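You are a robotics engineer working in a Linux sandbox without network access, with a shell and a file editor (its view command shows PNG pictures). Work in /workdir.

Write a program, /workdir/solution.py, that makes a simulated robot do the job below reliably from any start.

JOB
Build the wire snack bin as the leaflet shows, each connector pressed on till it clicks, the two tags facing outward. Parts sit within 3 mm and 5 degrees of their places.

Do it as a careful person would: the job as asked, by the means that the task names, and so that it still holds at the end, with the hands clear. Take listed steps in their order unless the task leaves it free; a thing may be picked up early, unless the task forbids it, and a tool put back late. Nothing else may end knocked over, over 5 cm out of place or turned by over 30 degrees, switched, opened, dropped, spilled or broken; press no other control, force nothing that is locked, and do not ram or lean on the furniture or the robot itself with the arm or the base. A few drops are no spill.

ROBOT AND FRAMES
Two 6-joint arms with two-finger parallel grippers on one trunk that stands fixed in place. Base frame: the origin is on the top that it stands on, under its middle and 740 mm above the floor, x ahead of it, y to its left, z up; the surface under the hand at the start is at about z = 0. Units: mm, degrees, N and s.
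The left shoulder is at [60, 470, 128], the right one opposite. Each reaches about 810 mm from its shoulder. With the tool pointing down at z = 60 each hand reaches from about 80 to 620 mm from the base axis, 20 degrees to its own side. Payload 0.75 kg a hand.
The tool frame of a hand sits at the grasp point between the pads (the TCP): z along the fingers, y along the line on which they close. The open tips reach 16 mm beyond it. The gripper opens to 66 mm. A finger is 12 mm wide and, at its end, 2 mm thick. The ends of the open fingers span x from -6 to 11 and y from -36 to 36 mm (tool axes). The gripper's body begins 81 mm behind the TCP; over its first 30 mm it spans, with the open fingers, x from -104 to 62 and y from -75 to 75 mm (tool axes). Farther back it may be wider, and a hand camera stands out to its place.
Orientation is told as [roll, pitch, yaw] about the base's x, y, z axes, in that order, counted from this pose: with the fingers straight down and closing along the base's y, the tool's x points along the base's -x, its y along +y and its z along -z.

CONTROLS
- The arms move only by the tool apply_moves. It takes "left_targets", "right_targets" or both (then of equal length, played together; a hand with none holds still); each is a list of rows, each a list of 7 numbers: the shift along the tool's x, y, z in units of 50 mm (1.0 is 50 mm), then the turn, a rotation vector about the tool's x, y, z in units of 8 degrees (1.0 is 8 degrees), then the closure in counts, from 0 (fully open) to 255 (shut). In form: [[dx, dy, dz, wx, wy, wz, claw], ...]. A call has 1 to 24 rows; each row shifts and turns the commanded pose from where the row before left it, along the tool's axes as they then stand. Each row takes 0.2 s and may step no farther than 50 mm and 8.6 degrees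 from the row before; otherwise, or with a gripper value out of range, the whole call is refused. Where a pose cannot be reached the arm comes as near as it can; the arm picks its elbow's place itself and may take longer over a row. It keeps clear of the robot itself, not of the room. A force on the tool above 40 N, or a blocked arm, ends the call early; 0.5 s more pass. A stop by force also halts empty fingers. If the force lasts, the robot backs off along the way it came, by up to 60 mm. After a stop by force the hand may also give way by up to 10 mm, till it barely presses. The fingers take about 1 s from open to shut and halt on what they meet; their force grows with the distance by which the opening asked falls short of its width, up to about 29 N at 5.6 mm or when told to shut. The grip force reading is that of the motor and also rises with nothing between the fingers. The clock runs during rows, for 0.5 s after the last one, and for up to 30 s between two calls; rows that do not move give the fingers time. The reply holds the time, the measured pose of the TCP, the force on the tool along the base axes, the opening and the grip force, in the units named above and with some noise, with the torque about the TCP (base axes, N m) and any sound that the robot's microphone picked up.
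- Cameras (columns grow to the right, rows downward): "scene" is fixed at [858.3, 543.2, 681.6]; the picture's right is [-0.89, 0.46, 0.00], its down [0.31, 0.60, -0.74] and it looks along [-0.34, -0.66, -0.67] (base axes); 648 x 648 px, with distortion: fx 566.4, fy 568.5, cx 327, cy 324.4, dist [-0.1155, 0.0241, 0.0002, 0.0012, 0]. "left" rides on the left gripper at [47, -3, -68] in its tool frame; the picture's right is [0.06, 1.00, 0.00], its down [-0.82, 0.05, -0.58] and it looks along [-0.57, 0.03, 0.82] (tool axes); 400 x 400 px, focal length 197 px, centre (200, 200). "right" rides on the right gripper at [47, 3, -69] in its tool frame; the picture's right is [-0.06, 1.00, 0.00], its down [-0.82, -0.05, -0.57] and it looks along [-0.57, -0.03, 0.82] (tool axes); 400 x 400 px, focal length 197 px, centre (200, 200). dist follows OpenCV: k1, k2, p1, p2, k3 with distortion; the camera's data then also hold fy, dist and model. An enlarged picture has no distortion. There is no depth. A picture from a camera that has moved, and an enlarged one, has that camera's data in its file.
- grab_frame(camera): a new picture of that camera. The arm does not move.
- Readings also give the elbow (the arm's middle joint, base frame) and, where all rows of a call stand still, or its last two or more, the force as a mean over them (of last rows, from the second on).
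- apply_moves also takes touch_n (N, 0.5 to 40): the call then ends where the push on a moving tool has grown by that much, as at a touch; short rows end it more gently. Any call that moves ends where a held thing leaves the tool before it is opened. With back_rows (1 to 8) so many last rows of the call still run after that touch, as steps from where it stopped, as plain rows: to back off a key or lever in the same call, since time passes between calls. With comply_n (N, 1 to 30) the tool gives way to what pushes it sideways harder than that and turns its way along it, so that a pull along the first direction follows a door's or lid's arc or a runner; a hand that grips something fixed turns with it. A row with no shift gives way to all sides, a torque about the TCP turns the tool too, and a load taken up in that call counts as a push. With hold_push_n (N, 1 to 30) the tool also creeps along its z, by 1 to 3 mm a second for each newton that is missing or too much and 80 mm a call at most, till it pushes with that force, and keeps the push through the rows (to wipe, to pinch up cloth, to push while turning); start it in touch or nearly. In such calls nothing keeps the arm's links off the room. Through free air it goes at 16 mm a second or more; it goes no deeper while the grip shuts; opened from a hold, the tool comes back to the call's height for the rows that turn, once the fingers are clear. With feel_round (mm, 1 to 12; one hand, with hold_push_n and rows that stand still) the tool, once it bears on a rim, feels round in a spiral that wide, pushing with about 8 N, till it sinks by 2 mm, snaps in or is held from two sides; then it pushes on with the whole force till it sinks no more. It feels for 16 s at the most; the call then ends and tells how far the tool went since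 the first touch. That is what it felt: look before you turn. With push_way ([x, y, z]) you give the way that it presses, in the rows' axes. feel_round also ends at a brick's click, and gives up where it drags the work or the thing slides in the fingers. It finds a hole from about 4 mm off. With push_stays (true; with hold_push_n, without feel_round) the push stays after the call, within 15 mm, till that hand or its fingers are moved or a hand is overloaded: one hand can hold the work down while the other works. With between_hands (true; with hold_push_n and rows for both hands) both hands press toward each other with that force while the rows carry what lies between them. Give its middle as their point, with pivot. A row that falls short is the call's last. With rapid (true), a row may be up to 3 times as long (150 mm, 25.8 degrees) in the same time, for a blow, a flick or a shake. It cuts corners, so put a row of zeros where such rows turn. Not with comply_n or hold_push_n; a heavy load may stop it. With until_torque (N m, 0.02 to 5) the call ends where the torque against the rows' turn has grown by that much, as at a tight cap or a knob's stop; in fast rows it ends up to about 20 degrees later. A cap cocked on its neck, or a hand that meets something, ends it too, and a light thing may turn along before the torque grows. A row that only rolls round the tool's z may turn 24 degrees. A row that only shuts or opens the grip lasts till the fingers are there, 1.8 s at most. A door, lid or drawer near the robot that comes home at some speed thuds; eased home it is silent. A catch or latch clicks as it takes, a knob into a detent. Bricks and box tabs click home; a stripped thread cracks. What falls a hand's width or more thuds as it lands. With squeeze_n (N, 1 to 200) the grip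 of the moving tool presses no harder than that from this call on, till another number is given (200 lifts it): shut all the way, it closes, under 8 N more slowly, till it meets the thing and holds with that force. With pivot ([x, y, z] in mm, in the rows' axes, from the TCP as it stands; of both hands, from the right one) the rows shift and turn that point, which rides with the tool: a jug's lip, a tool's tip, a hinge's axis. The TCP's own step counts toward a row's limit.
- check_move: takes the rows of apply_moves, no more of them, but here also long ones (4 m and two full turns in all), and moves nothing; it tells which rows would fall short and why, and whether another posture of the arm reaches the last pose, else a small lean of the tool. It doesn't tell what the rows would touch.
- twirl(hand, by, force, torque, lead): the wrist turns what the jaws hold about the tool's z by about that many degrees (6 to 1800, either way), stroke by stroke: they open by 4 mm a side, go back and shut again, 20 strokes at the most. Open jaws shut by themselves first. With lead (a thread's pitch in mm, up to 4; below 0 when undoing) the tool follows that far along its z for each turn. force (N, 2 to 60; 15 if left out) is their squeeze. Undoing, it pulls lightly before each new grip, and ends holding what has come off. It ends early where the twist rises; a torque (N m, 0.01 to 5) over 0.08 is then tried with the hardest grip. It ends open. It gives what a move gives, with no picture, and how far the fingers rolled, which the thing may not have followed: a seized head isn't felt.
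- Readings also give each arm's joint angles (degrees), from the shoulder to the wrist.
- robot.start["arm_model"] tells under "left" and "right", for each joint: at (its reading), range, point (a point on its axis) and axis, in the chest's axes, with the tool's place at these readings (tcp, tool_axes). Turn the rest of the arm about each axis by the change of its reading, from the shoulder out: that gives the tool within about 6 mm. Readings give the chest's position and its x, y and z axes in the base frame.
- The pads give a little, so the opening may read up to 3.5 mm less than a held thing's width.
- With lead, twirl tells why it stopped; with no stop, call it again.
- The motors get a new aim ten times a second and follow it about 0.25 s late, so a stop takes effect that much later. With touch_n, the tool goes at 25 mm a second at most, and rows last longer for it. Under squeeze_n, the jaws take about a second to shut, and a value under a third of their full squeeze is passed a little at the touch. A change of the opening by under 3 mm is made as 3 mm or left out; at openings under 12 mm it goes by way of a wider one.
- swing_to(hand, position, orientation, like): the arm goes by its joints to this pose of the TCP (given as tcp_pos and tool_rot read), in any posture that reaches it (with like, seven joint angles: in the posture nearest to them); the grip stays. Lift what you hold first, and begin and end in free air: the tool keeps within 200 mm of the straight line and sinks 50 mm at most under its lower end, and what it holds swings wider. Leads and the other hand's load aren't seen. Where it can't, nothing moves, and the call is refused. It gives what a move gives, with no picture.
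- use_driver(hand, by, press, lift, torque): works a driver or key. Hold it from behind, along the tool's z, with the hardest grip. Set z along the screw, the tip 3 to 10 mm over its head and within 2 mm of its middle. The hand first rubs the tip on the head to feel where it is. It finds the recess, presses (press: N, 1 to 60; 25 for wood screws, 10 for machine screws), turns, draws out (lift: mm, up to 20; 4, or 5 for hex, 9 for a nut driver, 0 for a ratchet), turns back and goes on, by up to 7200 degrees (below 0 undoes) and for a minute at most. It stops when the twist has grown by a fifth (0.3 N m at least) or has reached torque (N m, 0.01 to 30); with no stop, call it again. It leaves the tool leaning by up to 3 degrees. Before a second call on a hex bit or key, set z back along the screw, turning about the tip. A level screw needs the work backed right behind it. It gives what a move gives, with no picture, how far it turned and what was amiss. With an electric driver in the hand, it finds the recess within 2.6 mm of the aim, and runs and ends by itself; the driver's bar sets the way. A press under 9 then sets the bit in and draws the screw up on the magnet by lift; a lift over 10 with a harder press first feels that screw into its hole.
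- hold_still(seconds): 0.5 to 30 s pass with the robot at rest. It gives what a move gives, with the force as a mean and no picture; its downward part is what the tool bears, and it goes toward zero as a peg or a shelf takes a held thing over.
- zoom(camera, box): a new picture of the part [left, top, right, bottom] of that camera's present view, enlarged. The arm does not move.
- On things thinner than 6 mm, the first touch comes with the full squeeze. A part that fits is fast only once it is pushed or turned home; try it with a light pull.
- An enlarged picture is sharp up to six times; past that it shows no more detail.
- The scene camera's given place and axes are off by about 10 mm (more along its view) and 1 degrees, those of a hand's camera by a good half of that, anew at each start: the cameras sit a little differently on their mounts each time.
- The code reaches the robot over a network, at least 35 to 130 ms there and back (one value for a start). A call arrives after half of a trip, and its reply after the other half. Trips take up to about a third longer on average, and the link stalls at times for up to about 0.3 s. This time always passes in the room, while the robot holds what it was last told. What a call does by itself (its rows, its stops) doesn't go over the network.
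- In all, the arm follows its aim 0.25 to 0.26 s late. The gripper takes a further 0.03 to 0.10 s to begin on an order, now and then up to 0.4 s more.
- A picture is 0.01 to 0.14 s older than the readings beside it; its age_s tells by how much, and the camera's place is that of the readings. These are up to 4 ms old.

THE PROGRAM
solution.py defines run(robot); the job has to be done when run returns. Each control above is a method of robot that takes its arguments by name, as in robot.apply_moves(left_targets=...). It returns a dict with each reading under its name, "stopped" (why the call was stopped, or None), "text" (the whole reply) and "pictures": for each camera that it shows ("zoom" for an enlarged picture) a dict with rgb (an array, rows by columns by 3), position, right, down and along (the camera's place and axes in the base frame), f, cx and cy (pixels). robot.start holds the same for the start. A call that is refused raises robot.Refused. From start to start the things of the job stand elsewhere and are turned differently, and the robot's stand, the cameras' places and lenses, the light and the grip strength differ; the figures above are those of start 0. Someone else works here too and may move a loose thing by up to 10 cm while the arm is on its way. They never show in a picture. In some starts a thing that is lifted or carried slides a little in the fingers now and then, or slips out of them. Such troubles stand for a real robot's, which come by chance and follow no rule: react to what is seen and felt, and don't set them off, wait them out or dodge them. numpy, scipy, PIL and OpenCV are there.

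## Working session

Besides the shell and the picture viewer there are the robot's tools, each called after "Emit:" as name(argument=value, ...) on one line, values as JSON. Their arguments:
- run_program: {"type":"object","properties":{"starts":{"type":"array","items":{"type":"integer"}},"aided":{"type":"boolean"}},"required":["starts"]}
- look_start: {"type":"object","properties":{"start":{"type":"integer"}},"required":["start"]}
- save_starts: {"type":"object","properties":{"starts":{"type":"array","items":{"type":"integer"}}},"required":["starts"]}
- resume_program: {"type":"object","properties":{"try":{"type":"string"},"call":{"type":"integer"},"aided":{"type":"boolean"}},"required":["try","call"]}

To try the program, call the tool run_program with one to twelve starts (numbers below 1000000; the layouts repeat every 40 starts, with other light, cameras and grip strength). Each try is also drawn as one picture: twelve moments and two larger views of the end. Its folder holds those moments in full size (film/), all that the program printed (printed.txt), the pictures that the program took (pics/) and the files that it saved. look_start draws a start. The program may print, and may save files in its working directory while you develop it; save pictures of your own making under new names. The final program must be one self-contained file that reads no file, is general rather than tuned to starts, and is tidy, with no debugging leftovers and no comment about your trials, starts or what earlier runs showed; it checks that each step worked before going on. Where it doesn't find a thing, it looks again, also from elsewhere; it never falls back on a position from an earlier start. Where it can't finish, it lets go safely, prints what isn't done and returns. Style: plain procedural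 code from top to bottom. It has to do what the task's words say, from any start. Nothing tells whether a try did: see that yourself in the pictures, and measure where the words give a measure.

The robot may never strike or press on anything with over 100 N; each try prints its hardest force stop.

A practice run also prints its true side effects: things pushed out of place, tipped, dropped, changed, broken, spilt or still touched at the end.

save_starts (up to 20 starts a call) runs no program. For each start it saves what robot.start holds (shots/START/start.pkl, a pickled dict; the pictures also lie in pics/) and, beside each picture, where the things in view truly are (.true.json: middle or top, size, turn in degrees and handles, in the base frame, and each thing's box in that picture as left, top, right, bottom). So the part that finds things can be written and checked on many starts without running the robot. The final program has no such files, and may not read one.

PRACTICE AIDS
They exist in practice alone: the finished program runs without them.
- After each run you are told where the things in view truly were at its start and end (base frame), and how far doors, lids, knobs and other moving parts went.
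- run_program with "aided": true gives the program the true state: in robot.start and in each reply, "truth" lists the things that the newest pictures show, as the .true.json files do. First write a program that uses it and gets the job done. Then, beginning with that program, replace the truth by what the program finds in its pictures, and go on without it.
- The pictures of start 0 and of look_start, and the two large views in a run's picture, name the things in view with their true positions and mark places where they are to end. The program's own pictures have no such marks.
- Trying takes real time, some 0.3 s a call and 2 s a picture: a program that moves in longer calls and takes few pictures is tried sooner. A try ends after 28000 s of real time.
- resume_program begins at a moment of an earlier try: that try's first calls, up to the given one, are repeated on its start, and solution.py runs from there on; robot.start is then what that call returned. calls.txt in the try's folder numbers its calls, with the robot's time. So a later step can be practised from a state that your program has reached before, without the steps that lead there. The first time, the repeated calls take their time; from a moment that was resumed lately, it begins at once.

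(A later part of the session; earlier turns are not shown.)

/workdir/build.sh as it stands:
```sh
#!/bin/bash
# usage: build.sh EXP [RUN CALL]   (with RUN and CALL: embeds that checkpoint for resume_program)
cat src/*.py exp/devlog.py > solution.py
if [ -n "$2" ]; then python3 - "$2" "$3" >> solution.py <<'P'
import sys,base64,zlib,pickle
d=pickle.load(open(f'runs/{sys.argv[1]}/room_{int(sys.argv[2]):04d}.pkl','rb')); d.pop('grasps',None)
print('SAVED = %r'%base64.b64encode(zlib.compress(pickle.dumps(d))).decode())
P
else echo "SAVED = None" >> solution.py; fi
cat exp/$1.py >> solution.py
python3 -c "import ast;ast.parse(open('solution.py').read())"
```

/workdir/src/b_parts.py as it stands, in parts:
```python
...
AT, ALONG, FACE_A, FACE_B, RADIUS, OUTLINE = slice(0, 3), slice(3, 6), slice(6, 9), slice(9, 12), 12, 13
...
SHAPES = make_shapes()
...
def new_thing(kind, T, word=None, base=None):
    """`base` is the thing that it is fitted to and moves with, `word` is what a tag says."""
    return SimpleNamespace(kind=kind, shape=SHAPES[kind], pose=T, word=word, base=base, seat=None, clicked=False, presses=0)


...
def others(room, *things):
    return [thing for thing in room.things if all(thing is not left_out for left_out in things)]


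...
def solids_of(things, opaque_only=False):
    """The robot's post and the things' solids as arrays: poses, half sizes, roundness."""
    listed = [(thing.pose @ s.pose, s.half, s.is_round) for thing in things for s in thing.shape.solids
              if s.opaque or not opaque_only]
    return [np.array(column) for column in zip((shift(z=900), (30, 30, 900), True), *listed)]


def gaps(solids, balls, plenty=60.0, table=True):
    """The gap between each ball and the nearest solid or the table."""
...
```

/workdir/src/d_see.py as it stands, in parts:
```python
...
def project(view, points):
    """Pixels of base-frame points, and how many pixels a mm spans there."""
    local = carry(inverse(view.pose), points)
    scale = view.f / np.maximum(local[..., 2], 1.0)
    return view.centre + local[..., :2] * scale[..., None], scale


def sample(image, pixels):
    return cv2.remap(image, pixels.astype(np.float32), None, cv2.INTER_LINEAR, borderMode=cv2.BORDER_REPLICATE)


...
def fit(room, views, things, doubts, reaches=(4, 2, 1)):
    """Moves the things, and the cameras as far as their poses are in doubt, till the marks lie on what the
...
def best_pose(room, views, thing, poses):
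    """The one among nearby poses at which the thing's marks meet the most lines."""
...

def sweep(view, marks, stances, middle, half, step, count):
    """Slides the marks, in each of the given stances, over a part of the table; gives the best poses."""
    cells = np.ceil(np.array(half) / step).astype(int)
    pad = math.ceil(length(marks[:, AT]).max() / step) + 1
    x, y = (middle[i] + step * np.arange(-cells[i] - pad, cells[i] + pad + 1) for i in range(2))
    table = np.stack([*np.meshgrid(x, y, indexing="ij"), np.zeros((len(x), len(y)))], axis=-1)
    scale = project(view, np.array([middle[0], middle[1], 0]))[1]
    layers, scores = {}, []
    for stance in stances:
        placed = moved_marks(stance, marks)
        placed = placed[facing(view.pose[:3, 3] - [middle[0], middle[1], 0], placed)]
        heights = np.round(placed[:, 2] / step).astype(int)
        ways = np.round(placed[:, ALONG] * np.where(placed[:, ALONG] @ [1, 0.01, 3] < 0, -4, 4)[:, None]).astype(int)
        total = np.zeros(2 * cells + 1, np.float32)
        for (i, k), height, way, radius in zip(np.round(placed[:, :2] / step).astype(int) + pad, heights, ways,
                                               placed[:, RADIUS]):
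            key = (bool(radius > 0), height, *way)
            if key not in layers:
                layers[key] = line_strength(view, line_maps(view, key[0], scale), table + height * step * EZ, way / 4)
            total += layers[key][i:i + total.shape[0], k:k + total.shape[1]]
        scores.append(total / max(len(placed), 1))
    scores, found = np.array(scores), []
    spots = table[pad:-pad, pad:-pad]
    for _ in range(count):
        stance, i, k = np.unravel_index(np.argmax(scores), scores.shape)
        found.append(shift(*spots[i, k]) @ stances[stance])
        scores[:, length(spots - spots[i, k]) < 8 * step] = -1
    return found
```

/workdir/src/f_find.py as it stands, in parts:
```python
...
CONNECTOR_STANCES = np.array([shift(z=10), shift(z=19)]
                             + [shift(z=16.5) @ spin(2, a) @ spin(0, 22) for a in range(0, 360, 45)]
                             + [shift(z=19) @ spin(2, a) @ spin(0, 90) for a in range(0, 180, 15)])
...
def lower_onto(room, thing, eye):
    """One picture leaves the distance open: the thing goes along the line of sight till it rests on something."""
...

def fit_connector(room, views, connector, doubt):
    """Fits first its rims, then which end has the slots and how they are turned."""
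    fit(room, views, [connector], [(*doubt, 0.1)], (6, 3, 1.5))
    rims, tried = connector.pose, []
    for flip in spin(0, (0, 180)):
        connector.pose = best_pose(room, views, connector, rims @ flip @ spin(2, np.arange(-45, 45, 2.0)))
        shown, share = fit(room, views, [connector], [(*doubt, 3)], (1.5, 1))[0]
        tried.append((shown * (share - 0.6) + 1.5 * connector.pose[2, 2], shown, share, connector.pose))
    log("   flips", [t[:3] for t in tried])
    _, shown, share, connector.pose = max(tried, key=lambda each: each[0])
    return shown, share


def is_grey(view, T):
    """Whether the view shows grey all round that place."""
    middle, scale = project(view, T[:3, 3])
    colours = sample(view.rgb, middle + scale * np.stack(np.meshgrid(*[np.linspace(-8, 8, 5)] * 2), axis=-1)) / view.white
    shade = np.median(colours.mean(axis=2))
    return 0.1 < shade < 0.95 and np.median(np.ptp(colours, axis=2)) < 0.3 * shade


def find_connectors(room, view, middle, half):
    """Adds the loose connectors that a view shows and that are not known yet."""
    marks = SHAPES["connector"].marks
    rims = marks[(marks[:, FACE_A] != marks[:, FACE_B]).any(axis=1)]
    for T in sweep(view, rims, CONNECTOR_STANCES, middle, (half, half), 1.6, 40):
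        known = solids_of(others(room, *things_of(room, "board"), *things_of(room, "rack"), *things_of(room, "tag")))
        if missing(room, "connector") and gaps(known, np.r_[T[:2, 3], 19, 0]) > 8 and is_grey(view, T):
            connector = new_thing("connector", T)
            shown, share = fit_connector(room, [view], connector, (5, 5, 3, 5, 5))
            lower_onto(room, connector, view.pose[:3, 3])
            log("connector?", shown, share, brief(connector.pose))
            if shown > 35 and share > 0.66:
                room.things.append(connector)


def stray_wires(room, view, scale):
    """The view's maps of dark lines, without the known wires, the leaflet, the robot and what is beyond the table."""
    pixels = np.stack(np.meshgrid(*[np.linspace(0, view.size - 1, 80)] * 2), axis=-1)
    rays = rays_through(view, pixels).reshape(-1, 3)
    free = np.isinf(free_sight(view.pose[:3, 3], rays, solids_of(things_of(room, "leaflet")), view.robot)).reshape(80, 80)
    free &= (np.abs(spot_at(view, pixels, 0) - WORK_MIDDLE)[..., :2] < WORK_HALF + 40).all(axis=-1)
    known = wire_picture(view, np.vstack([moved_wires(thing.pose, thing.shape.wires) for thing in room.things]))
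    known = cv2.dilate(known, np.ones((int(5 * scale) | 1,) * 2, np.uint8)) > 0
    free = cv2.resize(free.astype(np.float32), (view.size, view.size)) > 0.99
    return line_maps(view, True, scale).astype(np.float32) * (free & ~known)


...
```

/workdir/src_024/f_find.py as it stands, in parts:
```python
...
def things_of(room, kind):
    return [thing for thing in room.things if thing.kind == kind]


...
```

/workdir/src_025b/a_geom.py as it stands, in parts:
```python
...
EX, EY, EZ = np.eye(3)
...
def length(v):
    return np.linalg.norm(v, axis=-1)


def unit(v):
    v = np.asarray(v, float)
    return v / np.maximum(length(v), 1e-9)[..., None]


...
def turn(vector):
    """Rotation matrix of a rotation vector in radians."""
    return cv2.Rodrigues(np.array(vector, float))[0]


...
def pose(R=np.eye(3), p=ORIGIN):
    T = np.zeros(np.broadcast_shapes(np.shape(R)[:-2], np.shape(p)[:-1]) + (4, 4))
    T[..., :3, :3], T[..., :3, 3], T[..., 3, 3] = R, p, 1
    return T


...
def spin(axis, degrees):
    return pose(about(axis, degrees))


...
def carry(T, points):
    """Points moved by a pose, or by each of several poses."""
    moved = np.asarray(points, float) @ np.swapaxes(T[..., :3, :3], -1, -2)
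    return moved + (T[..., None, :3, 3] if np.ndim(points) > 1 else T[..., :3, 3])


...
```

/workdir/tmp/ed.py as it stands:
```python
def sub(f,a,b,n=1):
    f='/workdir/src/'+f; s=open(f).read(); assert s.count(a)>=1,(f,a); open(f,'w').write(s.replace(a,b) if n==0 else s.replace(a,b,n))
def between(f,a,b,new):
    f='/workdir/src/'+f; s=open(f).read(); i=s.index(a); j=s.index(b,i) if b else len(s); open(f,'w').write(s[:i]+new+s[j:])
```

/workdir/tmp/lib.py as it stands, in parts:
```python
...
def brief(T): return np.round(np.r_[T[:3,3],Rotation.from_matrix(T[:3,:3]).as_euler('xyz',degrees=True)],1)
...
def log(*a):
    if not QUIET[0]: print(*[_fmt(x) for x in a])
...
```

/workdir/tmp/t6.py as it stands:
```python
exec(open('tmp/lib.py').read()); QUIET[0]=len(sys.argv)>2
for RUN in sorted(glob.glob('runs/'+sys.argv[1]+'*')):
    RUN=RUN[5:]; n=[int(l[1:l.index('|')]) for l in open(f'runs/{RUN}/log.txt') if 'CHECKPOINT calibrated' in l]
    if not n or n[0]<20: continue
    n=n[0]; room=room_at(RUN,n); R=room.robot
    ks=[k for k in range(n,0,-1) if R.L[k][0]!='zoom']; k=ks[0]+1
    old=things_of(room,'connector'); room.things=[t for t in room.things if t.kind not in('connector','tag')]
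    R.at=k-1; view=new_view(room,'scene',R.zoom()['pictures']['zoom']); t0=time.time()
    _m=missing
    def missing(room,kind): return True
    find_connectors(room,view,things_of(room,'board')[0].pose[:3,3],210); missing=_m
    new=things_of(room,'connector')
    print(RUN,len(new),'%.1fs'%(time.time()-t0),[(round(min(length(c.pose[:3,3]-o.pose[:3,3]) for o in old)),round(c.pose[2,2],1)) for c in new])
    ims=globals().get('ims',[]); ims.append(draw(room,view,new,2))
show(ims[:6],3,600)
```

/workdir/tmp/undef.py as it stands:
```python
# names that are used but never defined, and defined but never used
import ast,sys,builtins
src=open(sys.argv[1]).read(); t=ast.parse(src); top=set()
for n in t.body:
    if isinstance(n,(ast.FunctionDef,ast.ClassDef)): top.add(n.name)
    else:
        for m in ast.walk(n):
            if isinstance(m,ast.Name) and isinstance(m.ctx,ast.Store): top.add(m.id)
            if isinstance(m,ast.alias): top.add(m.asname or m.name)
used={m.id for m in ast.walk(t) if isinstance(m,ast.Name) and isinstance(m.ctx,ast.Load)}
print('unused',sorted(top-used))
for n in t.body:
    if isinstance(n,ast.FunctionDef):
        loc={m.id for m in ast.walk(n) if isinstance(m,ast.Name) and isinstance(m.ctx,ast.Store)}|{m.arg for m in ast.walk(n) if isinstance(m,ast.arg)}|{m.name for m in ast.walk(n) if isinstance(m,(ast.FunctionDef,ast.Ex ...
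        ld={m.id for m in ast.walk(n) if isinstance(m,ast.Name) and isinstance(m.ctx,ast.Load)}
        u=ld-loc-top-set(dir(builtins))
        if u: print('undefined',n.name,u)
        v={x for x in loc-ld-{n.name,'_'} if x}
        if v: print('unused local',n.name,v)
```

View /workdir/tmp/a.png

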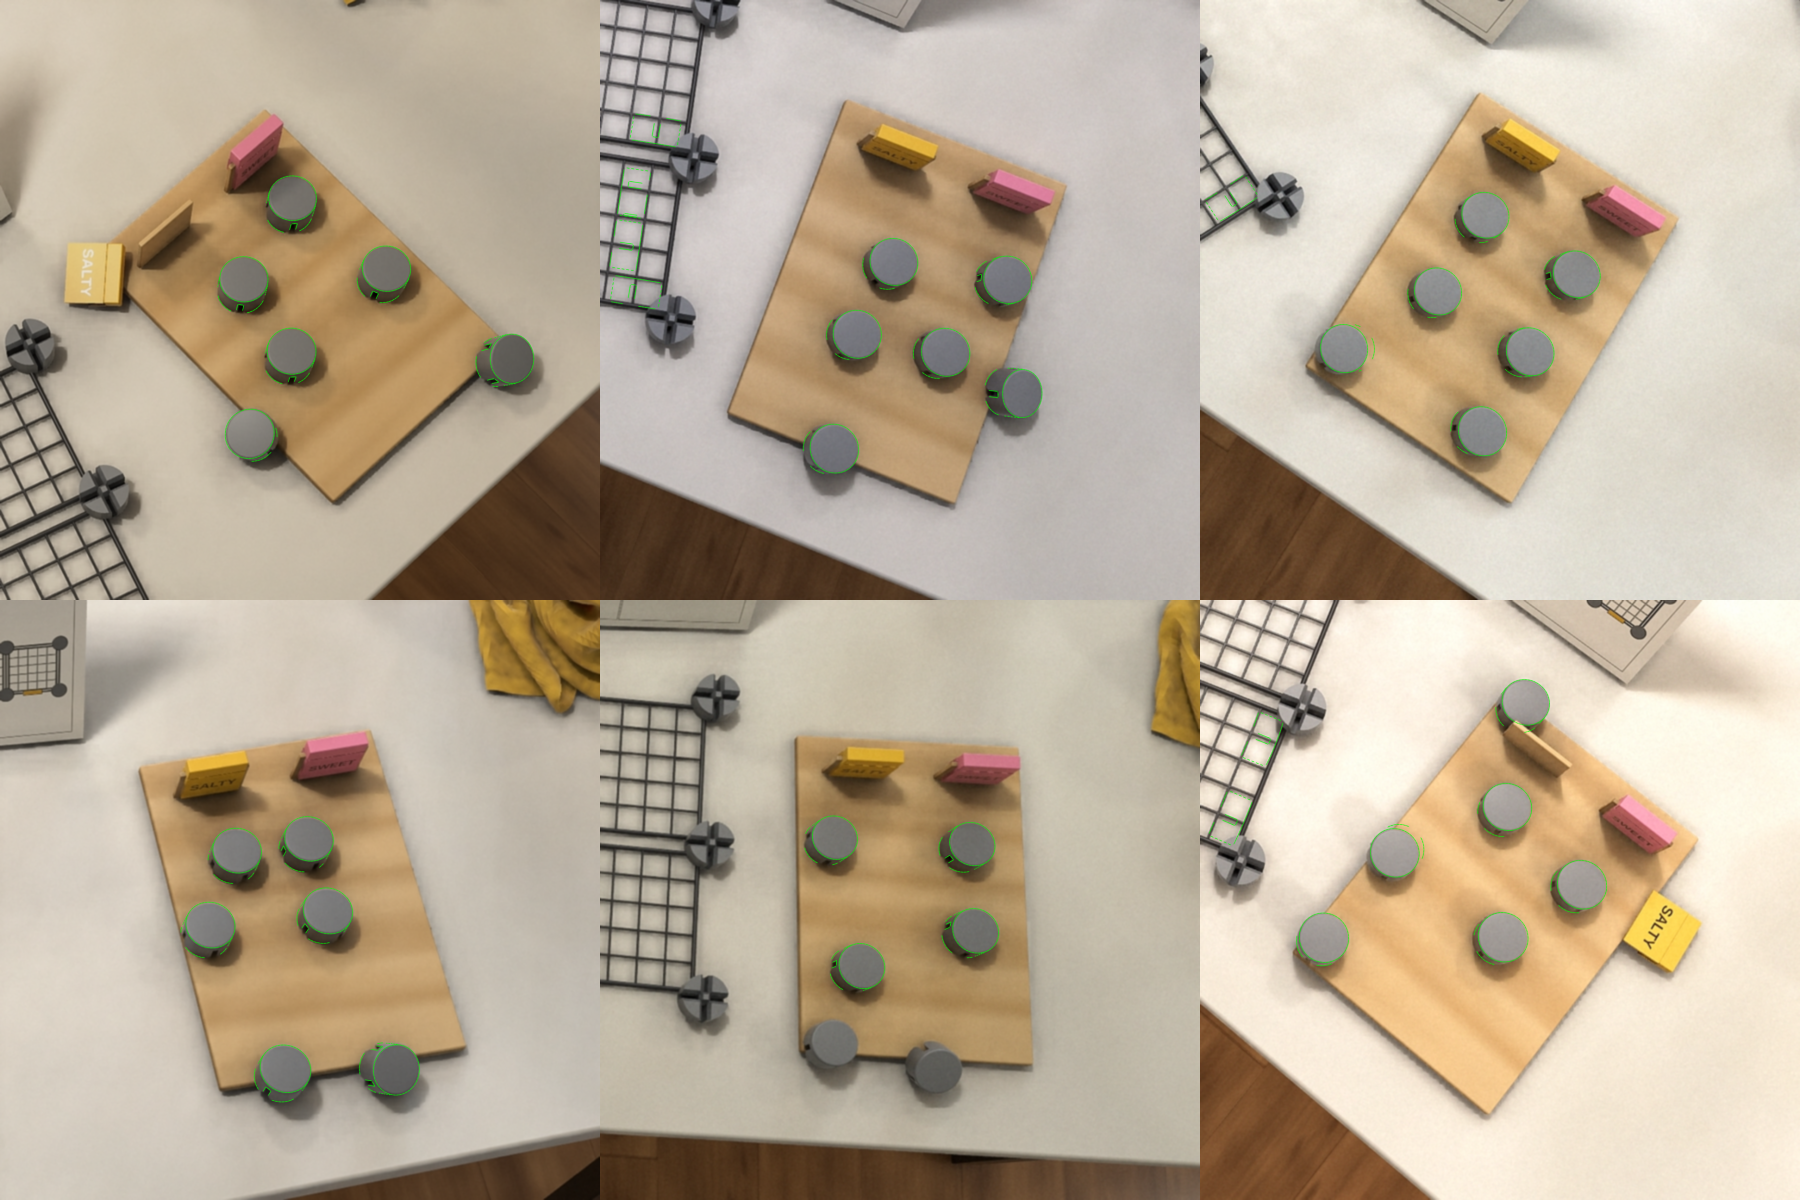

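```bash
cd /workdir && python3 - <<'E'
exec(open('tmp/ed.py').read())
between('f_find.py','def is_grey','def stray_wires','''def find_connectors(room, view, middle, half):
    """Adds the loose connectors that a view shows and that are not known yet: round grey things, once the picture
    is rid of wires and slots."""
    width = int(6 * project(view, middle)[1]) | 1
    kernel = cv2.getStructuringElement(cv2.MORPH_ELLIPSE, (width, width))
    rgb = cv2.morphologyEx(view.rgb, cv2.MORPH_CLOSE, kernel)
    plain = SimpleNamespace(**{**vars(view), "logs": np.log(rgb + 12), "maps": {}})
    shade = (rgb / view.white).mean(axis=2)
    grey = (shade > 0.1) & (shade < 0.95) & (np.ptp(rgb / view.white, axis=2) < 0.3 * shade)
    marks = SHAPES["connector"].marks
    rims = marks[(marks[:, FACE_A] != marks[:, FACE_B]).any(axis=1)]
    for T in sweep(plain, rims, CONNECTOR_STANCES, middle, (half, half), 1.6, 30, cv2.erode(grey.astype(np.uint8), kernel, iterations=3)):
        known = solids_of(others(room, *things_of(room, "board"), *things_of(room, "rack"), *things_of(room, "tag")))
        if missing(room, "connector") and gaps(known, np.r_[T[:2, 3], 19, 0]) > 8:
            connector = new_thing("connector", T)
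            rim = fit(room, [plain], [connector], [(5, 5, 3, 5, 5, 0.1)], (5, 3, 1.5))[0][1]
            if rim > 0.45:
                shown, share = fit_connector(room, [view], connector, (5, 5, 3, 5, 5))
                lower_onto(room, connector, view.pose[:3, 3])
                log("connector?", rim, shown, share, brief(connector.pose))
                if shown > 30 and share > 0.68:
                    room.things.append(connector)


''')
sub('d_see.py','''def sweep(view, marks, stances, middle, half, step, count):
    """Slides the marks, in each of the given stances, over a part of the table; gives the best poses."""''','''def sweep(view, marks, stances, middle, half, step, count, mask=None):
    """Slides the marks, in each of the given stances, over a part of the table; gives the best poses.
    With a mask, only poses count whose middle shows within it."""''')
sub('d_see.py','''    layers, scores = {}, []
''','''    layers, scores, spots = {}, [], table[pad:-pad, pad:-pad]
''')
sub('d_see.py','''        scores.append(total / max(len(placed), 1))
    scores, found = np.array(scores), []
    spots = table[pad:-pad, pad:-pad]
''','''        if mask is not None:
            total *= sample(mask, project(view, spots + stance[:3, 3])[0])
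        scores.append(total / max(len(placed), 1))
    scores, found = np.array(scores), []
''')
E
python3 tmp/t6.py 025 | grep -v flips | cut -c1-250 | sed 's/np.float64//g'
```

```text
connector? 0.85 62 0.95 [419.2, 356.7, 19.0, 1.0, 1.4, -37.5]
connector? 0.81 70 0.93 [506.5, 369.3, 19.0, 0.8, -1.2, 22.3]
connector? 0.81 56 0.95 [441.7, 285.5, 19.5, 2.1, -0.3, 41.8]
connector? 0.72 68 0.94 [505.7, 272.9, 19.0, 0.7, 1.1, -37.6]
connector? 0.58 93 0.89 [614.2, 389.9, 15.0, 19.1, -5.6, 107.5]
connector? 0.77 59 0.83 [531.2, 209.3, 17.5, 11.4, 1.4, -24.4]
025_start11 6 6.1s [(0, (1.0)), (0, (1.0)), (2, (1.0)), (1, (1.0)), (1, (0.9)), (3, (1.0))]
connector? 0.85 52 0.9 [437.3, 421.7, 19.0, 1.2, 1.4, 13.8]
connector? 0.96 48 1.0 [505.9, 396.8, 19.5, 2.4, 0.6, -29.0]
connector? 0.89 67 0.88 [456.6, 338.5, 19.0, -0.1, -1.0, 43.2]
connector? 0.62 79 0.84 [512.5, 457.9, 14.0, 18.2, -6.6, -156.2]
connector? 0.96 48 0.96 [517.3, 331.6, 19.0, -0.1, 1.8, -31.0]
connector? 0.81 55 0.95 [603.2, 344.6, 19.5, 0.9, -3.3, 9.1]
025_start15 6 5.4s [(1, (1.0)), (1, (1.0)), (0, (1.0)), (3, (0.9)), (0, (1.0)), (1, (1.0))]
connector? 0.93 54 0.89 [508.4, 348.2, 19.0, 0.4, 0.9, -36.2]
connector? 0.69 59 0.81 [505.4, 269.9, 25.5, 32.1, -4.7, 61.7]
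connector? 0.77 61 0.77 [576.9, 351.0, 25.5, 33.1, 6.4, 19.9]
connector? 0.94 48 0.98 [437.9, 268.5, 19.5, 0.6, 2.9, -43.0]
connector? 0.92 57 0.96 [438.2, 348.4, 19.0, 1.2, 0.9, 34.4]
connector? 0.61 58 0.83 [582.0, 234.0, 24.5, 22.2, -15.5, 74.4]
connector? 0.54 26 0.65 [559.0, 93.2, 21.5, 92.3, 1.1, 161.1]
025_start18 6 6.2s [(1, (1.0)), (7, (0.8)), (8, (0.8)), (2, (1.0)), (2, (1.0)), (0, (0.9))]
connector? 0.9 52 0.96 [418.5, 284.7, 19.0, 1.5, 1.7, 11.6]
connector? 0.91 56 0.95 [477.1, 336.9, 19.0, 1.5, 2.2, 23.0]
connector? 0.69 80 0.82 [419.4, 338.9, 18.5, 0.7, 0.2, 7.0]
connector? 0.85 57 0.91 [471.9, 250.4, 19.0, -1.1, 2.2, 0.8]
connector? 0.54 85 0.78 [598.4, 351.0, 15.5, 25.8, -1.1, 115.1]
025_start19 5 6.1s [(1, (1.0)), (1, (1.0)), (1, (1.0)), (1, (1.0)), (0, (0.9))]
connector? 0.75 68 0.93 [541.0, 357.8, 19.0, 0.1, 0.8, -7.7]
connector? 0.88 59 0.95 [509.1, 447.3, 19.5, 1.2, 0.0, -17.1]
connector? 0.64 68 0.81 [439.2, 447.9, 19.5, 0.2, -1.5, 32.6]
connector? 0.69 56 0.93 [438.7, 339.9, 19.0, 0.7, 1.1, -5.9]
connector? 0.61 71 0.87 [602.2, 335.1, 19.5, 0.5, -1.9, 8.2]
connector? 0.48 83 0.81 [616.3, 415.4, 16.0, 24.4, -12.6, 118.3]
025_start4 6 6.4s [(1, (1.0)), (1, (1.0)), (2, (1.0)), (2, (1.0)), (3, (1.0)), (1, (0.9))]
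connector? 1.0 48 0.98 [503.8, 330.0, 19.5, -1.2, -1.8, 114.5]
connector? 0.55 60 0.57 [351.2, 235.6, 26.0, 35.9, 1.8, 93.0]
connector? 0.98 48 0.96 [426.1, 274.5, 19.0, 1.8, 0.4, -28.9]
connector? 0.94 48 0.98 [436.7, 350.7, 19.5, 1.9, 1.6, -29.0]
connector? 0.61 61 0.72 [502.7, 232.6, 24.5, 26.0, -5.3, 95.3]
connector? 0.77 60 0.92 [587.3, 231.7, 19.5, 0.2, -2.3, 9.0]
025_start7 5 6.3s [(0, (1.0)), (1, (1.0)), (2, (1.0)), (1, (0.9)), (0, (1.0))]
```

```bash
cd /workdir && python3 - <<'E'
exec(open('tmp/ed.py').read())
between('f_find.py','def fit_connector','def find_connectors','''def fit_connector(room, views, connector, doubt):
    """Fits first its rims, then which end has the slots and how they are turned. The end that faces the last
    camera looks the same if it slants the other way, so that is tried too."""
    first, eye, tried = connector.pose, views[-1].pose[:3, 3], []
    end = min(carry(first, [10 * EZ, -10 * EZ]), key=lambda point: length(point - eye))
    for angle in (0, math.pi):
        connector.pose = pose(turn(angle * unit(end - eye)), end) @ pose(p=-end) @ first
        for view in views:
            view.pose = view.taken_at
        fit(room, views, [connector], [(*doubt, 0.1)], (6, 3, 1.5))
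        for T in connector.pose @ spin(0, (0, 180)):
            connector.pose = best_pose(room, views, connector, T @ spin(2, np.arange(-45, 45, 2.0)))
            shown, share = fit(room, views, [connector], [(*doubt, 3)], (1.5, 1))[0]
            tried.append((shown * (share - 0.7) + 3 * connector.pose[2, 2], shown, share, connector.pose))
    log("   flips", [t[:3] for t in tried])
    _, shown, share, connector.pose = max(tried, key=lambda each: each[0])
    return shown, share


''')
sub('f_find.py','''            if rim > 0.45:
''','''            if rim > 0.35:
                connector.pose = T
''')
E
python3 tmp/t6.py 025 | grep -v flips | cut -c1-250 | sed 's/np.float64//g' | grep -v "0\.[89].* 19\.[05],"
```

```text
connector? 0.36 40 0.5 [687.2, 214.0, 17.5, 88.8, 35.4, -90.4]
connector? 0.58 95 0.91 [614.2, 389.9, 15.0, 19.2, -5.6, 107.5]
connector? 0.77 62 0.81 [530.1, 209.1, 17.5, 8.7, -3.8, 38.8]
025_start11 6 6.4s [(0, (1.0)), (0, (1.0)), (1, (1.0)), (1, (1.0)), (1, (0.9)), (3, (1.0))]
connector? 0.36 53 0.55 [686.6, 325.3, 17.5, 88.9, -5.4, -90.1]
connector? 0.36 64 0.41 [686.7, 334.6, 17.5, 89.0, -7.9, -89.9]
connector? 0.62 79 0.81 [512.6, 457.9, 14.0, 18.3, -6.6, -156.2]
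connector? 0.43 51 0.57 [546.9, 169.7, 22.0, 96.2, -8.6, 101.8]
025_start15 6 6.0s [(1, (1.0)), (0, (1.0)), (0, (1.0)), (3, (0.9)), (0, (1.0)), (1, (1.0))]
connector? 0.69 48 1.0 [508.3, 268.0, 19.0, -0.9, 0.5, -163.2]
connector? 0.77 48 0.98 [578.4, 347.9, 18.5, 0.1, -0.9, -177.3]
connector? 0.4 57 0.54 [524.2, 109.7, 22.0, -95.0, 12.9, 148.6]
connector? 0.54 34 0.59 [553.9, 95.7, 22.0, -85.5, -8.3, 152.2]
025_start18 6 6.1s [(2, (1.0)), (2, (1.0)), (0, (1.0)), (2, (1.0)), (2, (1.0)), (6, (1.0))]
connector? 0.69 70 0.87 [419.2, 338.8, 18.5, 0.5, 0.6, -3.2]
connector? 0.54 82 0.8 [598.4, 351.1, 15.5, 25.8, -0.8, 114.7]
connector? 0.35 11 0.64 [683.3, 253.9, 18.5, -101.3, -12.5, -100.7]
025_start19 6 6.3s [(1, (1.0)), (2, (1.0)), (1, (1.0)), (1, (1.0)), (1, (1.0)), (0, (0.9))]
connector? 0.37 85 0.36 [672.3, 560.0, 17.5, 89.4, -3.0, 88.2]
connector? 0.38 55 0.4 [692.6, 531.1, 18.0, 85.8, 26.8, -92.4]
connector? 0.36 53 0.49 [690.4, 286.8, 18.0, 85.7, 35.6, -93.0]
connector? 0.4 60 0.33 [628.3, 417.7, 16.5, -12.3, -31.0, 147.9]
connector? 0.48 83 0.8 [616.2, 415.4, 16.0, 24.2, -13.0, 118.1]
025_start4 6 6.8s [(1, (1.0)), (0, (1.0)), (2, (1.0)), (2, (1.0)), (3, (1.0)), (1, (0.9))]
connector? 0.37 24 0.29 [483.3, 98.6, 15.5, -5.6, 5.1, -43.6]
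025_start7 6 7.1s [(1, (1.0)), (1, (1.0)), (1, (1.0)), (3, (1.0)), (7, (1.0)), (0, (1.0))]
```

```bash
cd /workdir && ./build.sh e13 && python3 tmp/undef.py solution.py && cp -r src src_026
```

```text
unused ['_os', 'run']
```

Emit:
run_program(starts=[4,15,18,7,14,2,9,12], aided=true)

```text
start 4: the program ran to its end; ended at 1370 s after 1064 calls; force stops 0; side effects: none; picture: runs/026_start4/film.png
truly, at the start (base frame, mm): wire bin floor middle [440.0, 185.0, 10.0], turned -2.0 degrees; wire grid middle [590.0, -91.0, 67.0], turned 107.0 degrees; wire grid middle [554.0, -102.0, 67.0], turned 107.0 degrees; wire grid middle [519.0, -112.0, 67.0], turned 107.0 degrees; wire grid middle [484.0, -123.0, 67.0], turned 107.0 degrees; wire grid middle [448.0, -133.0, 67.0], turned 107.0 degrees; wire grid middle [413.0, -144.0, 67.0], turned 107.0 degrees; wire grid middle [377.0, -155.0, 67.0], turned 107.0 degrees; sweet tag middle [375.0, 455.0, 36.0], turned 90.0 degrees; salty tag middle [375.0, 365.0, 36.0], turned 90.0 degrees; slotted connector middle [599.0, 339.0, 19.0], turned 11.0 degrees; slotted connector middle [612.0, 419.0, 17.0], turned 35.0 degrees; slotted connector middle [538.0, 361.0, 19.0], turned -97.0 degrees; slotted connector middle [505.0, 450.0, 19.0], turned 165.0 degrees; slotted connector middle [436.0, 342.0, 19.0], turned 169.0 degrees; slotted connector middle [435.0, 450.0, 19.0], turned -145.0 degrees
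truly, at the end (base frame, mm): wire bin floor middle [332.0, 58.0, 10.0], turned -73.0 degrees; wire grid middle [409.0, 16.0, 63.0], turned -177.0 degrees; wire grid middle [373.0, 135.0, 63.0], turned -176.0 degrees; wire grid middle [331.0, 57.0, 63.0], turned 46.0 degrees; wire grid middle [367.0, -62.0, 63.0], turned 16.0 degrees; wire grid middle [296.0, 177.0, 63.0], turned 46.0 degrees; wire grid middle [290.0, -20.0, 63.0], turned -134.0 degrees; wire grid middle [254.0, 99.0, 63.0], turned 107.0 degrees; sweet tag middle [442.0, 515.0, 5.0], turned 164.0 degrees; salty tag middle [501.0, 573.0, 5.0], turned -159.0 degrees; slotted connector middle [392.0, 75.0, 116.0], turned -73.0 degrees; slotted connector middle [427.0, -44.0, 116.0], turned -74.0 degrees; slotted connector middle [356.0, 195.0, 116.0], turned -163.0 degrees; slotted connector middle [272.0, 40.0, 116.0], turned 17.0 degrees; slotted connector middle [307.0, -80.0, 116.0], turned -163.0 degrees; slotted connector middle [236.0, 160.0, 116.0], turned 107.0 degrees
Setback: the left arm was stopped: stopped in row 4 (left hand): the held thing left the tool; the commanded pose is now the measured one.
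Setback: the tag is not where it should be.
Setback: the tag is not where it should be.
Setback: the tag is not where it should be.
Setback: the tag is not where it should be.
Setback: the tag is not where it should be.
Setback: the tag is not where it should be.
Setback: the tag is not where it should be.
Setback: the tag is not where it should be.
Setback: the tag is not where it should be.
Setback: the floor is not where it should be.

start 15: the program ran to its end; ended at 1494 s after 1132 calls; force stops 0; side effects: none; picture: runs/026_start15/film.png
truly, at the start (base frame, mm): wire bin floor middle [448.0, 116.0, 10.0], turned -167.0 degrees; wire grid middle [606.0, -196.0, 67.0], turned 97.0 degrees; wire grid middle [569.0, -200.0, 67.0], turned 97.0 degrees; wire grid middle [533.0, -205.0, 67.0], turned 97.0 degrees; wire grid middle [496.0, -209.0, 67.0], turned 97.0 degrees; wire grid middle [459.0, -213.0, 67.0], turned 97.0 degrees; wire grid middle [422.0, -218.0, 67.0], turned 97.0 degrees; wire grid middle [386.0, -222.0, 67.0], turned 97.0 degrees; sweet tag middle [375.0, 405.0, 36.0], turned 90.0 degrees; salty tag middle [375.0, 315.0, 36.0], turned 90.0 degrees; slotted connector middle [512.0, 461.0, 16.0], turned -65.0 degrees; slotted connector middle [602.0, 348.0, 19.0], turned 161.0 degrees; slotted connector middle [517.0, 335.0, 19.0], turned -12.0 degrees; slotted connector middle [505.0, 400.0, 19.0], turned 165.0 degrees; slotted connector middle [456.0, 342.0, 19.0], turned -18.0 degrees; slotted connector middle [437.0, 425.0, 19.0], turned -171.0 degrees
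truly, at the end (base frame, mm): wire bin floor middle [449.0, 115.0, 10.0], turned -167.0 degrees; wire grid middle [496.0, 189.0, 63.0], turned -167.0 degrees; wire grid middle [374.0, 162.0, 63.0], turned 103.0 degrees; wire grid middle [571.0, 142.0, 63.0], turned -77.0 degrees; wire grid middle [449.0, 114.0, 63.0], turned -66.0 degrees; wire grid middle [327.0, 87.0, 63.0], turned -66.0 degrees; wire grid middle [523.0, 67.0, 63.0], turned -65.0 degrees; wire grid middle [401.0, 40.0, 63.0], turned -66.0 degrees; sweet tag middle [496.0, 189.0, 112.0], turned -168.0 degrees; salty tag middle [374.0, 162.0, 112.0], turned -166.0 degrees; slotted connector middle [557.0, 203.0, 116.0], turned -167.0 degrees; slotted connector middle [313.0, 148.0, 116.0], turned -77.0 degrees; slotted connector middle [435.0, 176.0, 116.0], turned -77.0 degrees; slotted connector middle [340.0, 26.0, 116.0], turned 103.0 degrees; slotted connector middle [462.0, 54.0, 116.0], turned -77.0 degrees; slotted connector middle [584.0, 81.0, 116.0], turned -77.0 degrees
Setback: the connector is not where it should be.

start 18: the program ran to its end; ended at 1563 s after 1240 calls; force stops 0; side effects: none; picture: runs/026_start18/film.png
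truly, at the start (base frame, mm): wire bin floor middle [515.0, -6.0, 10.0], turned -113.0 degrees; wire grid middle [598.0, -281.0, 67.0], turned 87.0 degrees; wire grid middle [561.0, -279.0, 67.0], turned 87.0 degrees; wire grid middle [524.0, -277.0, 67.0], turned 87.0 degrees; wire grid middle [487.0, -274.0, 67.0], turned 87.0 degrees; wire grid middle [450.0, -272.0, 67.0], turned 87.0 degrees; wire grid middle [413.0, -270.0, 67.0], turned 87.0 degrees; wire grid middle [376.0, -268.0, 67.0], turned 87.0 degrees; sweet tag middle [375.0, 355.0, 36.0], turned 90.0 degrees; salty tag middle [375.0, 265.0, 36.0], turned 90.0 degrees; slotted connector middle [581.0, 234.0, 19.0], turned -106.0 degrees; slotted connector middle [575.0, 350.0, 19.0], turned 115.0 degrees; slotted connector middle [505.0, 270.0, 19.0], turned 140.0 degrees; slotted connector middle [505.0, 350.0, 19.0], turned 165.0 degrees; slotted connector middle [435.0, 270.0, 19.0], turned -170.0 degrees; slotted connector middle [435.0, 350.0, 19.0], turned -145.0 degrees
truly, at the end (base frame, mm): wire bin floor middle [515.0, -8.0, 10.0], turned -114.0 degrees; wire grid middle [485.0, 75.0, 63.0], turned 156.0 degrees; wire grid middle [433.0, -39.0, 63.0], turned 65.0 degrees; wire grid middle [567.0, 106.0, 63.0], turned 156.0 degrees; wire grid middle [516.0, -8.0, 63.0], turned -114.0 degrees; wire grid middle [464.0, -122.0, 63.0], turned -25.0 degrees; wire grid middle [598.0, 23.0, 63.0], turned 168.0 degrees; wire grid middle [546.0, -91.0, 63.0], turned 66.0 degrees; sweet tag middle [484.0, 74.0, 112.0], turned -114.0 degrees; salty tag middle [433.0, -39.0, 112.0], turned -115.0 degrees; slotted connector middle [510.0, 132.0, 116.0], turned -115.0 degrees; slotted connector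 middle [459.0, 18.0, 116.0], turned -24.0 degrees; slotted connector middle [572.0, -34.0, 116.0], turned 156.0 degrees; slotted connector middle [624.0, 80.0, 116.0], turned 156.0 degrees; slotted connector middle [521.0, -147.0, 116.0], turned -24.0 degrees; slotted connector middle [407.0, -96.0, 116.0], turned -115.0 degrees

start 7: the program ran to its end; ended at 1464 s after 1183 calls; force stops 0; side effects: none; picture: runs/026_start7/film.png
truly, at the start (base frame, mm): wire bin floor middle [478.0, 51.0, 10.0], turned -162.0 degrees; wire grid middle [589.0, -199.0, 67.0], turned 89.0 degrees; wire grid middle [552.0, -198.0, 67.0], turned 89.0 degrees; wire grid middle [515.0, -197.0, 67.0], turned 89.0 degrees; wire grid middle [478.0, -197.0, 67.0], turned 89.0 degrees; wire grid middle [441.0, -196.0, 67.0], turned 89.0 degrees; wire grid middle [404.0, -196.0, 67.0], turned 89.0 degrees; wire grid middle [367.0, -195.0, 67.0], turned 89.0 degrees; sweet tag middle [375.0, 355.0, 36.0], turned 90.0 degrees; salty tag middle [420.0, 418.0, 6.0], turned 6.0 degrees; slotted connector middle [585.0, 231.0, 19.0], turned -86.0 degrees; slotted connector middle [352.0, 237.0, 19.0], turned 134.0 degrees; slotted connector middle [504.0, 232.0, 19.0], turned 107.0 degrees; slotted connector middle [502.0, 329.0, 19.0], turned 79.0 degrees; slotted connector middle [424.0, 274.0, 19.0], turned 20.0 degrees; slotted connector middle [435.0, 350.0, 19.0], turned -145.0 degrees
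truly, at the end (base frame, mm): wire bin floor middle [480.0, 50.0, 10.0], turned -167.0 degrees; wire grid middle [527.0, 125.0, 63.0], turned -167.0 degrees; wire grid middle [405.0, 98.0, 63.0], turned -78.0 degrees; wire grid middle [602.0, 78.0, 63.0], turned 103.0 degrees; wire grid middle [480.0, 50.0, 63.0], turned 103.0 degrees; wire grid middle [358.0, 23.0, 63.0], turned 103.0 degrees; wire grid middle [554.0, 3.0, 63.0], turned -77.0 degrees; wire grid middle [432.0, -24.0, 63.0], turned 13.0 degrees; sweet tag middle [525.0, 124.0, 112.0], turned -167.0 degrees; salty tag middle [404.0, 98.0, 112.0], turned -168.0 degrees; slotted connector middle [493.0, -11.0, 116.0], turned -77.0 degrees; slotted connector middle [466.0, 111.0, 116.0], turned 103.0 degrees; slotted connector middle [344.0, 84.0, 116.0], turned 103.0 degrees; slotted connector middle [615.0, 17.0, 116.0], turned 13.0 degrees; slotted connector middle [371.0, -38.0, 116.0], turned 103.0 degrees; slotted connector middle [588.0, 139.0, 116.0], turned -77.0 degrees
Setback: the floor is not where it should be.

start 14: the program ran to its end; ended at 1922 s after 1517 calls; force stops 0; side effects: none; picture: runs/026_start14/film.png
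truly, at the start (base frame, mm): wire bin floor middle [531.0, -108.0, 10.0], turned -46.0 degrees; wire grid middle [661.0, -386.0, 67.0], turned 85.0 degrees; wire grid middle [624.0, -383.0, 67.0], turned 85.0 degrees; wire grid middle [587.0, -379.0, 67.0], turned 85.0 degrees; wire grid middle [550.0, -376.0, 67.0], turned 85.0 degrees; wire grid middle [513.0, -372.0, 67.0], turned 85.0 degrees; wire grid middle [476.0, -368.0, 67.0], turned 85.0 degrees; wire grid middle [440.0, -365.0, 67.0], turned 85.0 degrees; sweet tag middle [425.0, 255.0, 36.0], turned 90.0 degrees; salty tag middle [507.0, 105.0, 6.0], turned 151.0 degrees; slotted connector middle [650.0, 170.0, 19.0], turned -69.0 degrees; slotted connector middle [398.0, 110.0, 16.0], turned 113.0 degrees; slotted connector middle [544.0, 194.0, 19.0], turned -3.0 degrees; slotted connector middle [572.0, 292.0, 19.0], turned 111.0 degrees; slotted connector middle [485.0, 170.0, 19.0], turned -170.0 degrees; slotted connector middle [473.0, 258.0, 19.0], turned 132.0 degrees
truly, at the end (base frame, mm): wire bin floor middle [531.0, -133.0, 10.0], turned -34.0 degrees; wire grid middle [444.0, -149.0, 63.0], turned 146.0 degrees; wire grid middle [547.0, -219.0, 63.0], turned 56.0 degrees; wire grid middle [428.0, -62.0, 63.0], turned 66.0 degrees; wire grid middle [531.0, -133.0, 63.0], turned 56.0 degrees; wire grid middle [634.0, -203.0, 63.0], turned 66.0 degrees; wire grid middle [515.0, -46.0, 63.0], turned 56.0 degrees; wire grid middle [618.0, -116.0, 63.0], turned 65.0 degrees; sweet tag middle [445.0, -150.0, 112.0], turned -34.0 degrees; salty tag middle [546.0, -219.0, 112.0], turned -35.0 degrees; slotted connector middle [463.0, -10.0, 116.0], turned -124.0 degrees; slotted connector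 middle [566.0, -81.0, 116.0], turned 56.0 degrees; slotted connector middle [670.0, -151.0, 116.0], turned -124.0 degrees; slotted connector middle [393.0, -114.0, 116.0], turned -34.0 degrees; slotted connector middle [599.0, -255.0, 116.0], turned 145.0 degrees; slotted connector middle [496.0, -184.0, 116.0], turned 56.0 degrees
Setback: the connector is not where it should be.
Setback: the tag is not where it should be.

start 2: the program ran to its end; ended at 1971 s after 1634 calls; force stops 0; side effects: none; picture: runs/026_start2/film.png
truly, at the start (base frame, mm): wire bin floor middle [492.0, 25.0, 10.0], turned 148.0 degrees; wire grid middle [580.0, -258.0, 67.0], turned 99.0 degrees; wire grid middle [544.0, -264.0, 67.0], turned 99.0 degrees; wire grid middle [507.0, -271.0, 67.0], turned 99.0 degrees; wire grid middle [471.0, -277.0, 67.0], turned 99.0 degrees; wire grid middle [434.0, -283.0, 67.0], turned 99.0 degrees; wire grid middle [398.0, -289.0, 67.0], turned 99.0 degrees; wire grid middle [361.0, -295.0, 67.0], turned 99.0 degrees; sweet tag middle [450.0, 267.0, 14.0], turned -112.0 degrees; salty tag middle [404.0, 294.0, 14.0], turned 96.0 degrees; slotted connector middle [604.0, 231.0, 19.0], turned -172.0 degrees; slotted connector middle [596.0, 394.0, 19.0], turned 25.0 degrees; slotted connector middle [501.0, 236.0, 19.0], turned 82.0 degrees; slotted connector middle [515.0, 302.0, 19.0], turned -92.0 degrees; slotted connector middle [504.0, 371.0, 19.0], turned 89.0 degrees; slotted connector middle [412.0, 406.0, 16.0], turned 177.0 degrees
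truly, at the end (base frame, mm): wire bin floor middle [464.0, 23.0, 10.0], turned 147.0 degrees; wire grid middle [447.0, 110.0, 63.0], turned -33.0 degrees; wire grid middle [551.0, 41.0, 63.0], turned -33.0 degrees; wire grid middle [360.0, 92.0, 63.0], turned 147.0 degrees; wire grid middle [464.0, 23.0, 63.0], turned -123.0 degrees; wire grid middle [569.0, -45.0, 63.0], turned -123.0 degrees; wire grid middle [378.0, 5.0, 63.0], turned -123.0 degrees; wire grid middle [483.0, -63.0, 63.0], turned -124.0 degrees; sweet tag middle [551.0, 41.0, 112.0], turned 147.0 degrees; salty tag middle [441.0, 538.0, 5.0], turned 100.0 degrees; slotted connector middle [430.0, -29.0, 116.0], turned -124.0 degrees; slotted connector middle [603.0, 7.0, 116.0], turned 57.0 degrees; slotted connector middle [535.0, -97.0, 116.0], turned 147.0 degrees; slotted connector middle [326.0, 40.0, 116.0], turned -123.0 degrees; slotted connector middle [499.0, 76.0, 116.0], turned -33.0 degrees; slotted connector middle [394.0, 144.0, 116.0], turned -33.0 degrees
Setback: the connector is not where it should be.
Setback: the tag is not where it should be.
Setback: the tag does not go onto its seat.
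Setback: the tag does not go onto its seat.
Setback: the tag does not go onto its seat.
Setback: no grasp brings the tag to its place.
Setback: no grasp brings the tag to its place.
Setback: no grasp brings the tag to its place.
Setback: no grasp brings the tag to its place.
Setback: no grasp brings the tag to its place.
Setback: no grasp brings the tag to its place.

start 9: the program ran to its end; ended at 1887 s after 1419 calls; force stops 0; side effects: none; picture: runs/026_start9/film.png
truly, at the start (base frame, mm): wire bin floor middle [471.0, 11.0, 10.0], turned -173.0 degrees; wire grid middle [583.0, -197.0, 67.0], turned 100.0 degrees; wire grid middle [546.0, -203.0, 67.0], turned 100.0 degrees; wire grid middle [510.0, -210.0, 67.0], turned 100.0 degrees; wire grid middle [473.0, -216.0, 67.0], turned 100.0 degrees; wire grid middle [437.0, -223.0, 67.0], turned 100.0 degrees; wire grid middle [400.0, -229.0, 67.0], turned 100.0 degrees; wire grid middle [364.0, -235.0, 67.0], turned 100.0 degrees; sweet tag middle [375.0, 355.0, 36.0], turned 90.0 degrees; salty tag middle [415.0, 212.0, 12.0], turned -172.0 degrees; slotted connector middle [613.0, 252.0, 16.0], turned 112.0 degrees; slotted connector middle [613.0, 388.0, 16.0], turned 117.0 degrees; slotted connector middle [503.0, 227.0, 19.0], turned -100.0 degrees; slotted connector middle [501.0, 386.0, 19.0], turned 179.0 degrees; slotted connector middle [487.0, 293.0, 19.0], turned 46.0 degrees; slotted connector middle [415.0, 355.0, 19.0], turned -93.0 degrees
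truly, at the end (base frame, mm): wire bin floor middle [471.0, 6.0, 10.0], turned -173.0 degrees; wire grid middle [525.0, 76.0, 63.0], turned 97.0 degrees; wire grid middle [401.0, 60.0, 63.0], turned 97.0 degrees; wire grid middle [471.0, 5.0, 63.0], turned 7.0 degrees; wire grid middle [595.0, 21.0, 63.0], turned 98.0 degrees; wire grid middle [347.0, -11.0, 63.0], turned 97.0 degrees; wire grid middle [541.0, -48.0, 63.0], turned -83.0 degrees; wire grid middle [416.0, -65.0, 63.0], turned 7.0 degrees; sweet tag middle [373.0, 355.0, 36.0], turned 90.0 degrees; salty tag middle [520.0, -531.0, 5.0], turned -167.0 degrees; slotted connector middle [587.0, 84.0, 116.0], turned 98.0 degrees; slotted connector middle [479.0, -56.0, 116.0], turned -172.0 degrees; slotted connector middle [339.0, 51.0, 116.0], turned -82.0 degrees; slotted connector middle [603.0, -40.0, 116.0], turned 8.0 degrees; slotted connector middle [355.0, -73.0, 116.0], turned 97.0 degrees; slotted connector middle [463.0, 67.0, 116.0], turned 7.0 degrees
Setback: the connector does not click.
Setback: the connector does not click.
Setback: there is no room for the left arm.
Setback: there is no room for the left arm.
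Setback: there is no room for the left arm.
Setback: there is no room for the left arm.
Setback: no grasp brings the tag to its place.
Setback: no grasp brings the tag to its place.
solution.py:1970: UserWarning: Gimbal lock detected. Setting third angle to zero since it is not possible to uniquely determine all angles.
  step = plan(room, thing, seat)
Setback: the tag does not go onto its seat.
Setback: no grasp brings the tag to its place.
Setback: no grasp brings the tag to its place.
Setback: no grasp brings the tag to its place.

start 12: the program ran to its end; ended at 1968 s after 1388 calls; force stops 0; side effects: none; picture: runs/026_start12/film.png
truly, at the start (base frame, mm): wire bin floor middle [513.0, 114.0, 10.0], turned -39.0 degrees; wire grid middle [591.0, -207.0, 67.0], turned 73.0 degrees; wire grid middle [556.0, -196.0, 67.0], turned 73.0 degrees; wire grid middle [521.0, -185.0, 67.0], turned 73.0 degrees; wire grid middle [485.0, -174.0, 67.0], turned 73.0 degrees; wire grid middle [450.0, -163.0, 67.0], turned 73.0 degrees; wire grid middle [415.0, -153.0, 67.0], turned 73.0 degrees; wire grid middle [379.0, -142.0, 67.0], turned 73.0 degrees; sweet tag middle [375.0, 455.0, 36.0], turned 90.0 degrees; salty tag middle [412.0, 318.0, 14.0], turned 25.0 degrees; slotted connector middle [586.0, 409.0, 19.0], turned 82.0 degrees; slotted connector middle [585.0, 477.0, 19.0], turned 45.0 degrees; slotted connector middle [511.0, 461.0, 19.0], turned 171.0 degrees; slotted connector middle [455.0, 497.0, 19.0], turned -109.0 degrees; slotted connector middle [435.0, 370.0, 19.0], turned -170.0 degrees; slotted connector middle [428.0, 428.0, 19.0], turned -42.0 degrees
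truly, at the end (base frame, mm): wire bin floor middle [484.0, 133.0, 10.0], turned -49.0 degrees; wire grid middle [396.0, 139.0, 63.0], turned 131.0 degrees; wire grid middle [478.0, 44.0, 63.0], turned 40.0 degrees; wire grid middle [402.0, 227.0, 63.0], turned -125.0 degrees; wire grid middle [484.0, 133.0, 63.0], turned 54.0 degrees; wire grid middle [566.0, 38.0, 63.0], turned 130.0 degrees; wire grid middle [490.0, 221.0, 63.0], turned 53.0 degrees; wire grid middle [572.0, 126.0, 63.0], turned -140.0 degrees; sweet tag middle [377.0, 456.0, 36.0], turned 90.0 degrees; salty tag middle [312.0, 610.0, 5.0], turned 120.0 degrees; slotted connector middle [531.0, 174.0, 116.0], turned 131.0 degrees; slotted connector middle [519.0, -3.0, 116.0], turned -49.0 degrees; slotted connector middle [355.0, 187.0, 116.0], turned 131.0 degrees; slotted connector middle [437.0, 92.0, 116.0], turned -139.0 degrees; slotted connector middle [450.0, 268.0, 116.0], turned 131.0 degrees; slotted connector middle [613.0, 79.0, 116.0], turned 41.0 degrees
solution.py:1823: UserWarning: Gimbal lock detected. Setting third angle to zero since it is not possible to uniquely determine all angles.
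  travel(room, giver, joints_for(giver.side, step.place @ inverse(giver.grip)))
Setback: the connector does not sit right.
Setback: there is no room for the right arm.
Setback: there is no room for the right arm.
Setback: there is no room for the right arm.
Setback: there is no room for the right arm.
solution.py:1268: UserWarning: Gimbal lock detected. Setting third angle to zero since it is not possible to uniquely determine all angles.
  if place_tag(room, [close], tag, project(close, spot)[0]) > 0.66:
Setback: a tag is not to be found.
Setback: a tag is not to be found.
Setback: a tag is not to be found.
Setback: a tag is not to be found.
Setback: a tag is not to be found.
Setback: a tag is not to be found.
```

```bash
cd /workdir; cat tmp/ctx.sh; f=runs/026_start4/log.txt; grep -n "SETBACK\|CHECKPOINT\|STEP\|floor place" $f | awk -F: '{print $2 $3}' | cut -c1-110 | tail -62 | head -40
```

```text
#!/bin/bash
# usage: ctx.sh RUNDIR FROM TO [width]: log lines between those call numbers
awk -F'[][|]' -v a=$2 -v b=$3 '/^\[/{n=$2} n>=a && n<=b' runs/$1/log.txt | grep -v -e 'connector?' | sed -E 's/^\[([0-9]+)\|[0-9]+\|[0-9]+\]/\1/; s/, /,/g; s/travel (left|right) ([0-9]+) spare ([-0-9.]+) goal \[[^]]*\]/travel \1 \2 \3/' | cut -c1-${4:-200}
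[140|300|37] STEP hand over grid right
[165|346|37] STEP fit grid left
[202|399|40] CHECKPOINT grid
[202|399|40] STEP pick grid left
[221|421|41] STEP fit grid left
[260|483|44] CHECKPOINT grid
[260|483|44] STEP pick grid left
[276|501|45] STEP fit grid left
[312|555|47] CHECKPOINT grid
[312|555|48] STEP pick grid left
[329|573|49] STEP fit grid left
[384|661|54] CHECKPOINT grid
[384|661|55] STEP pick grid left
[401|681|55] STEP fit grid left
[434|740|58] CHECKPOINT grid
[434|741|58] STEP pick grid left
[453|760|59] STEP fit grid left
[490|820|63] CHECKPOINT grid
[493|824|63] STEP pick connector left
[509|839|63] STEP fit connector left
[565|919|66] CHECKPOINT connector
[569|926|67] STEP pick connector left
[583|939|67] STEP fit connector left
[585|940|67] SETBACK the left arm was stopped stopped in row 4 (left hand)
[585|940|67] CHECKPOINT setback
[601|970|76] STEP pick connector left
[616|986|76] STEP fit connector left
[666|1063|79] CHECKPOINT connector
[670|1070|79] STEP pick connector left
[683|1081|80] STEP fit connector left
[741|1164|83] CHECKPOINT connector
[745|1170|84] STEP pick connector left
[760|1186|84] STEP fit connector left
[815|1260|86] CHECKPOINT connector
[819|1268|87] STEP pick connector left
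[833|1285|87] STEP fit connector left
[881|1350|89] CHECKPOINT connector
[885|1355|90] STEP pick connector left
[898|1368|90] STEP fit connector left
[952|1445|93] CHECKPOINT connector
```

View /workdir/runs/026_start4/film.png

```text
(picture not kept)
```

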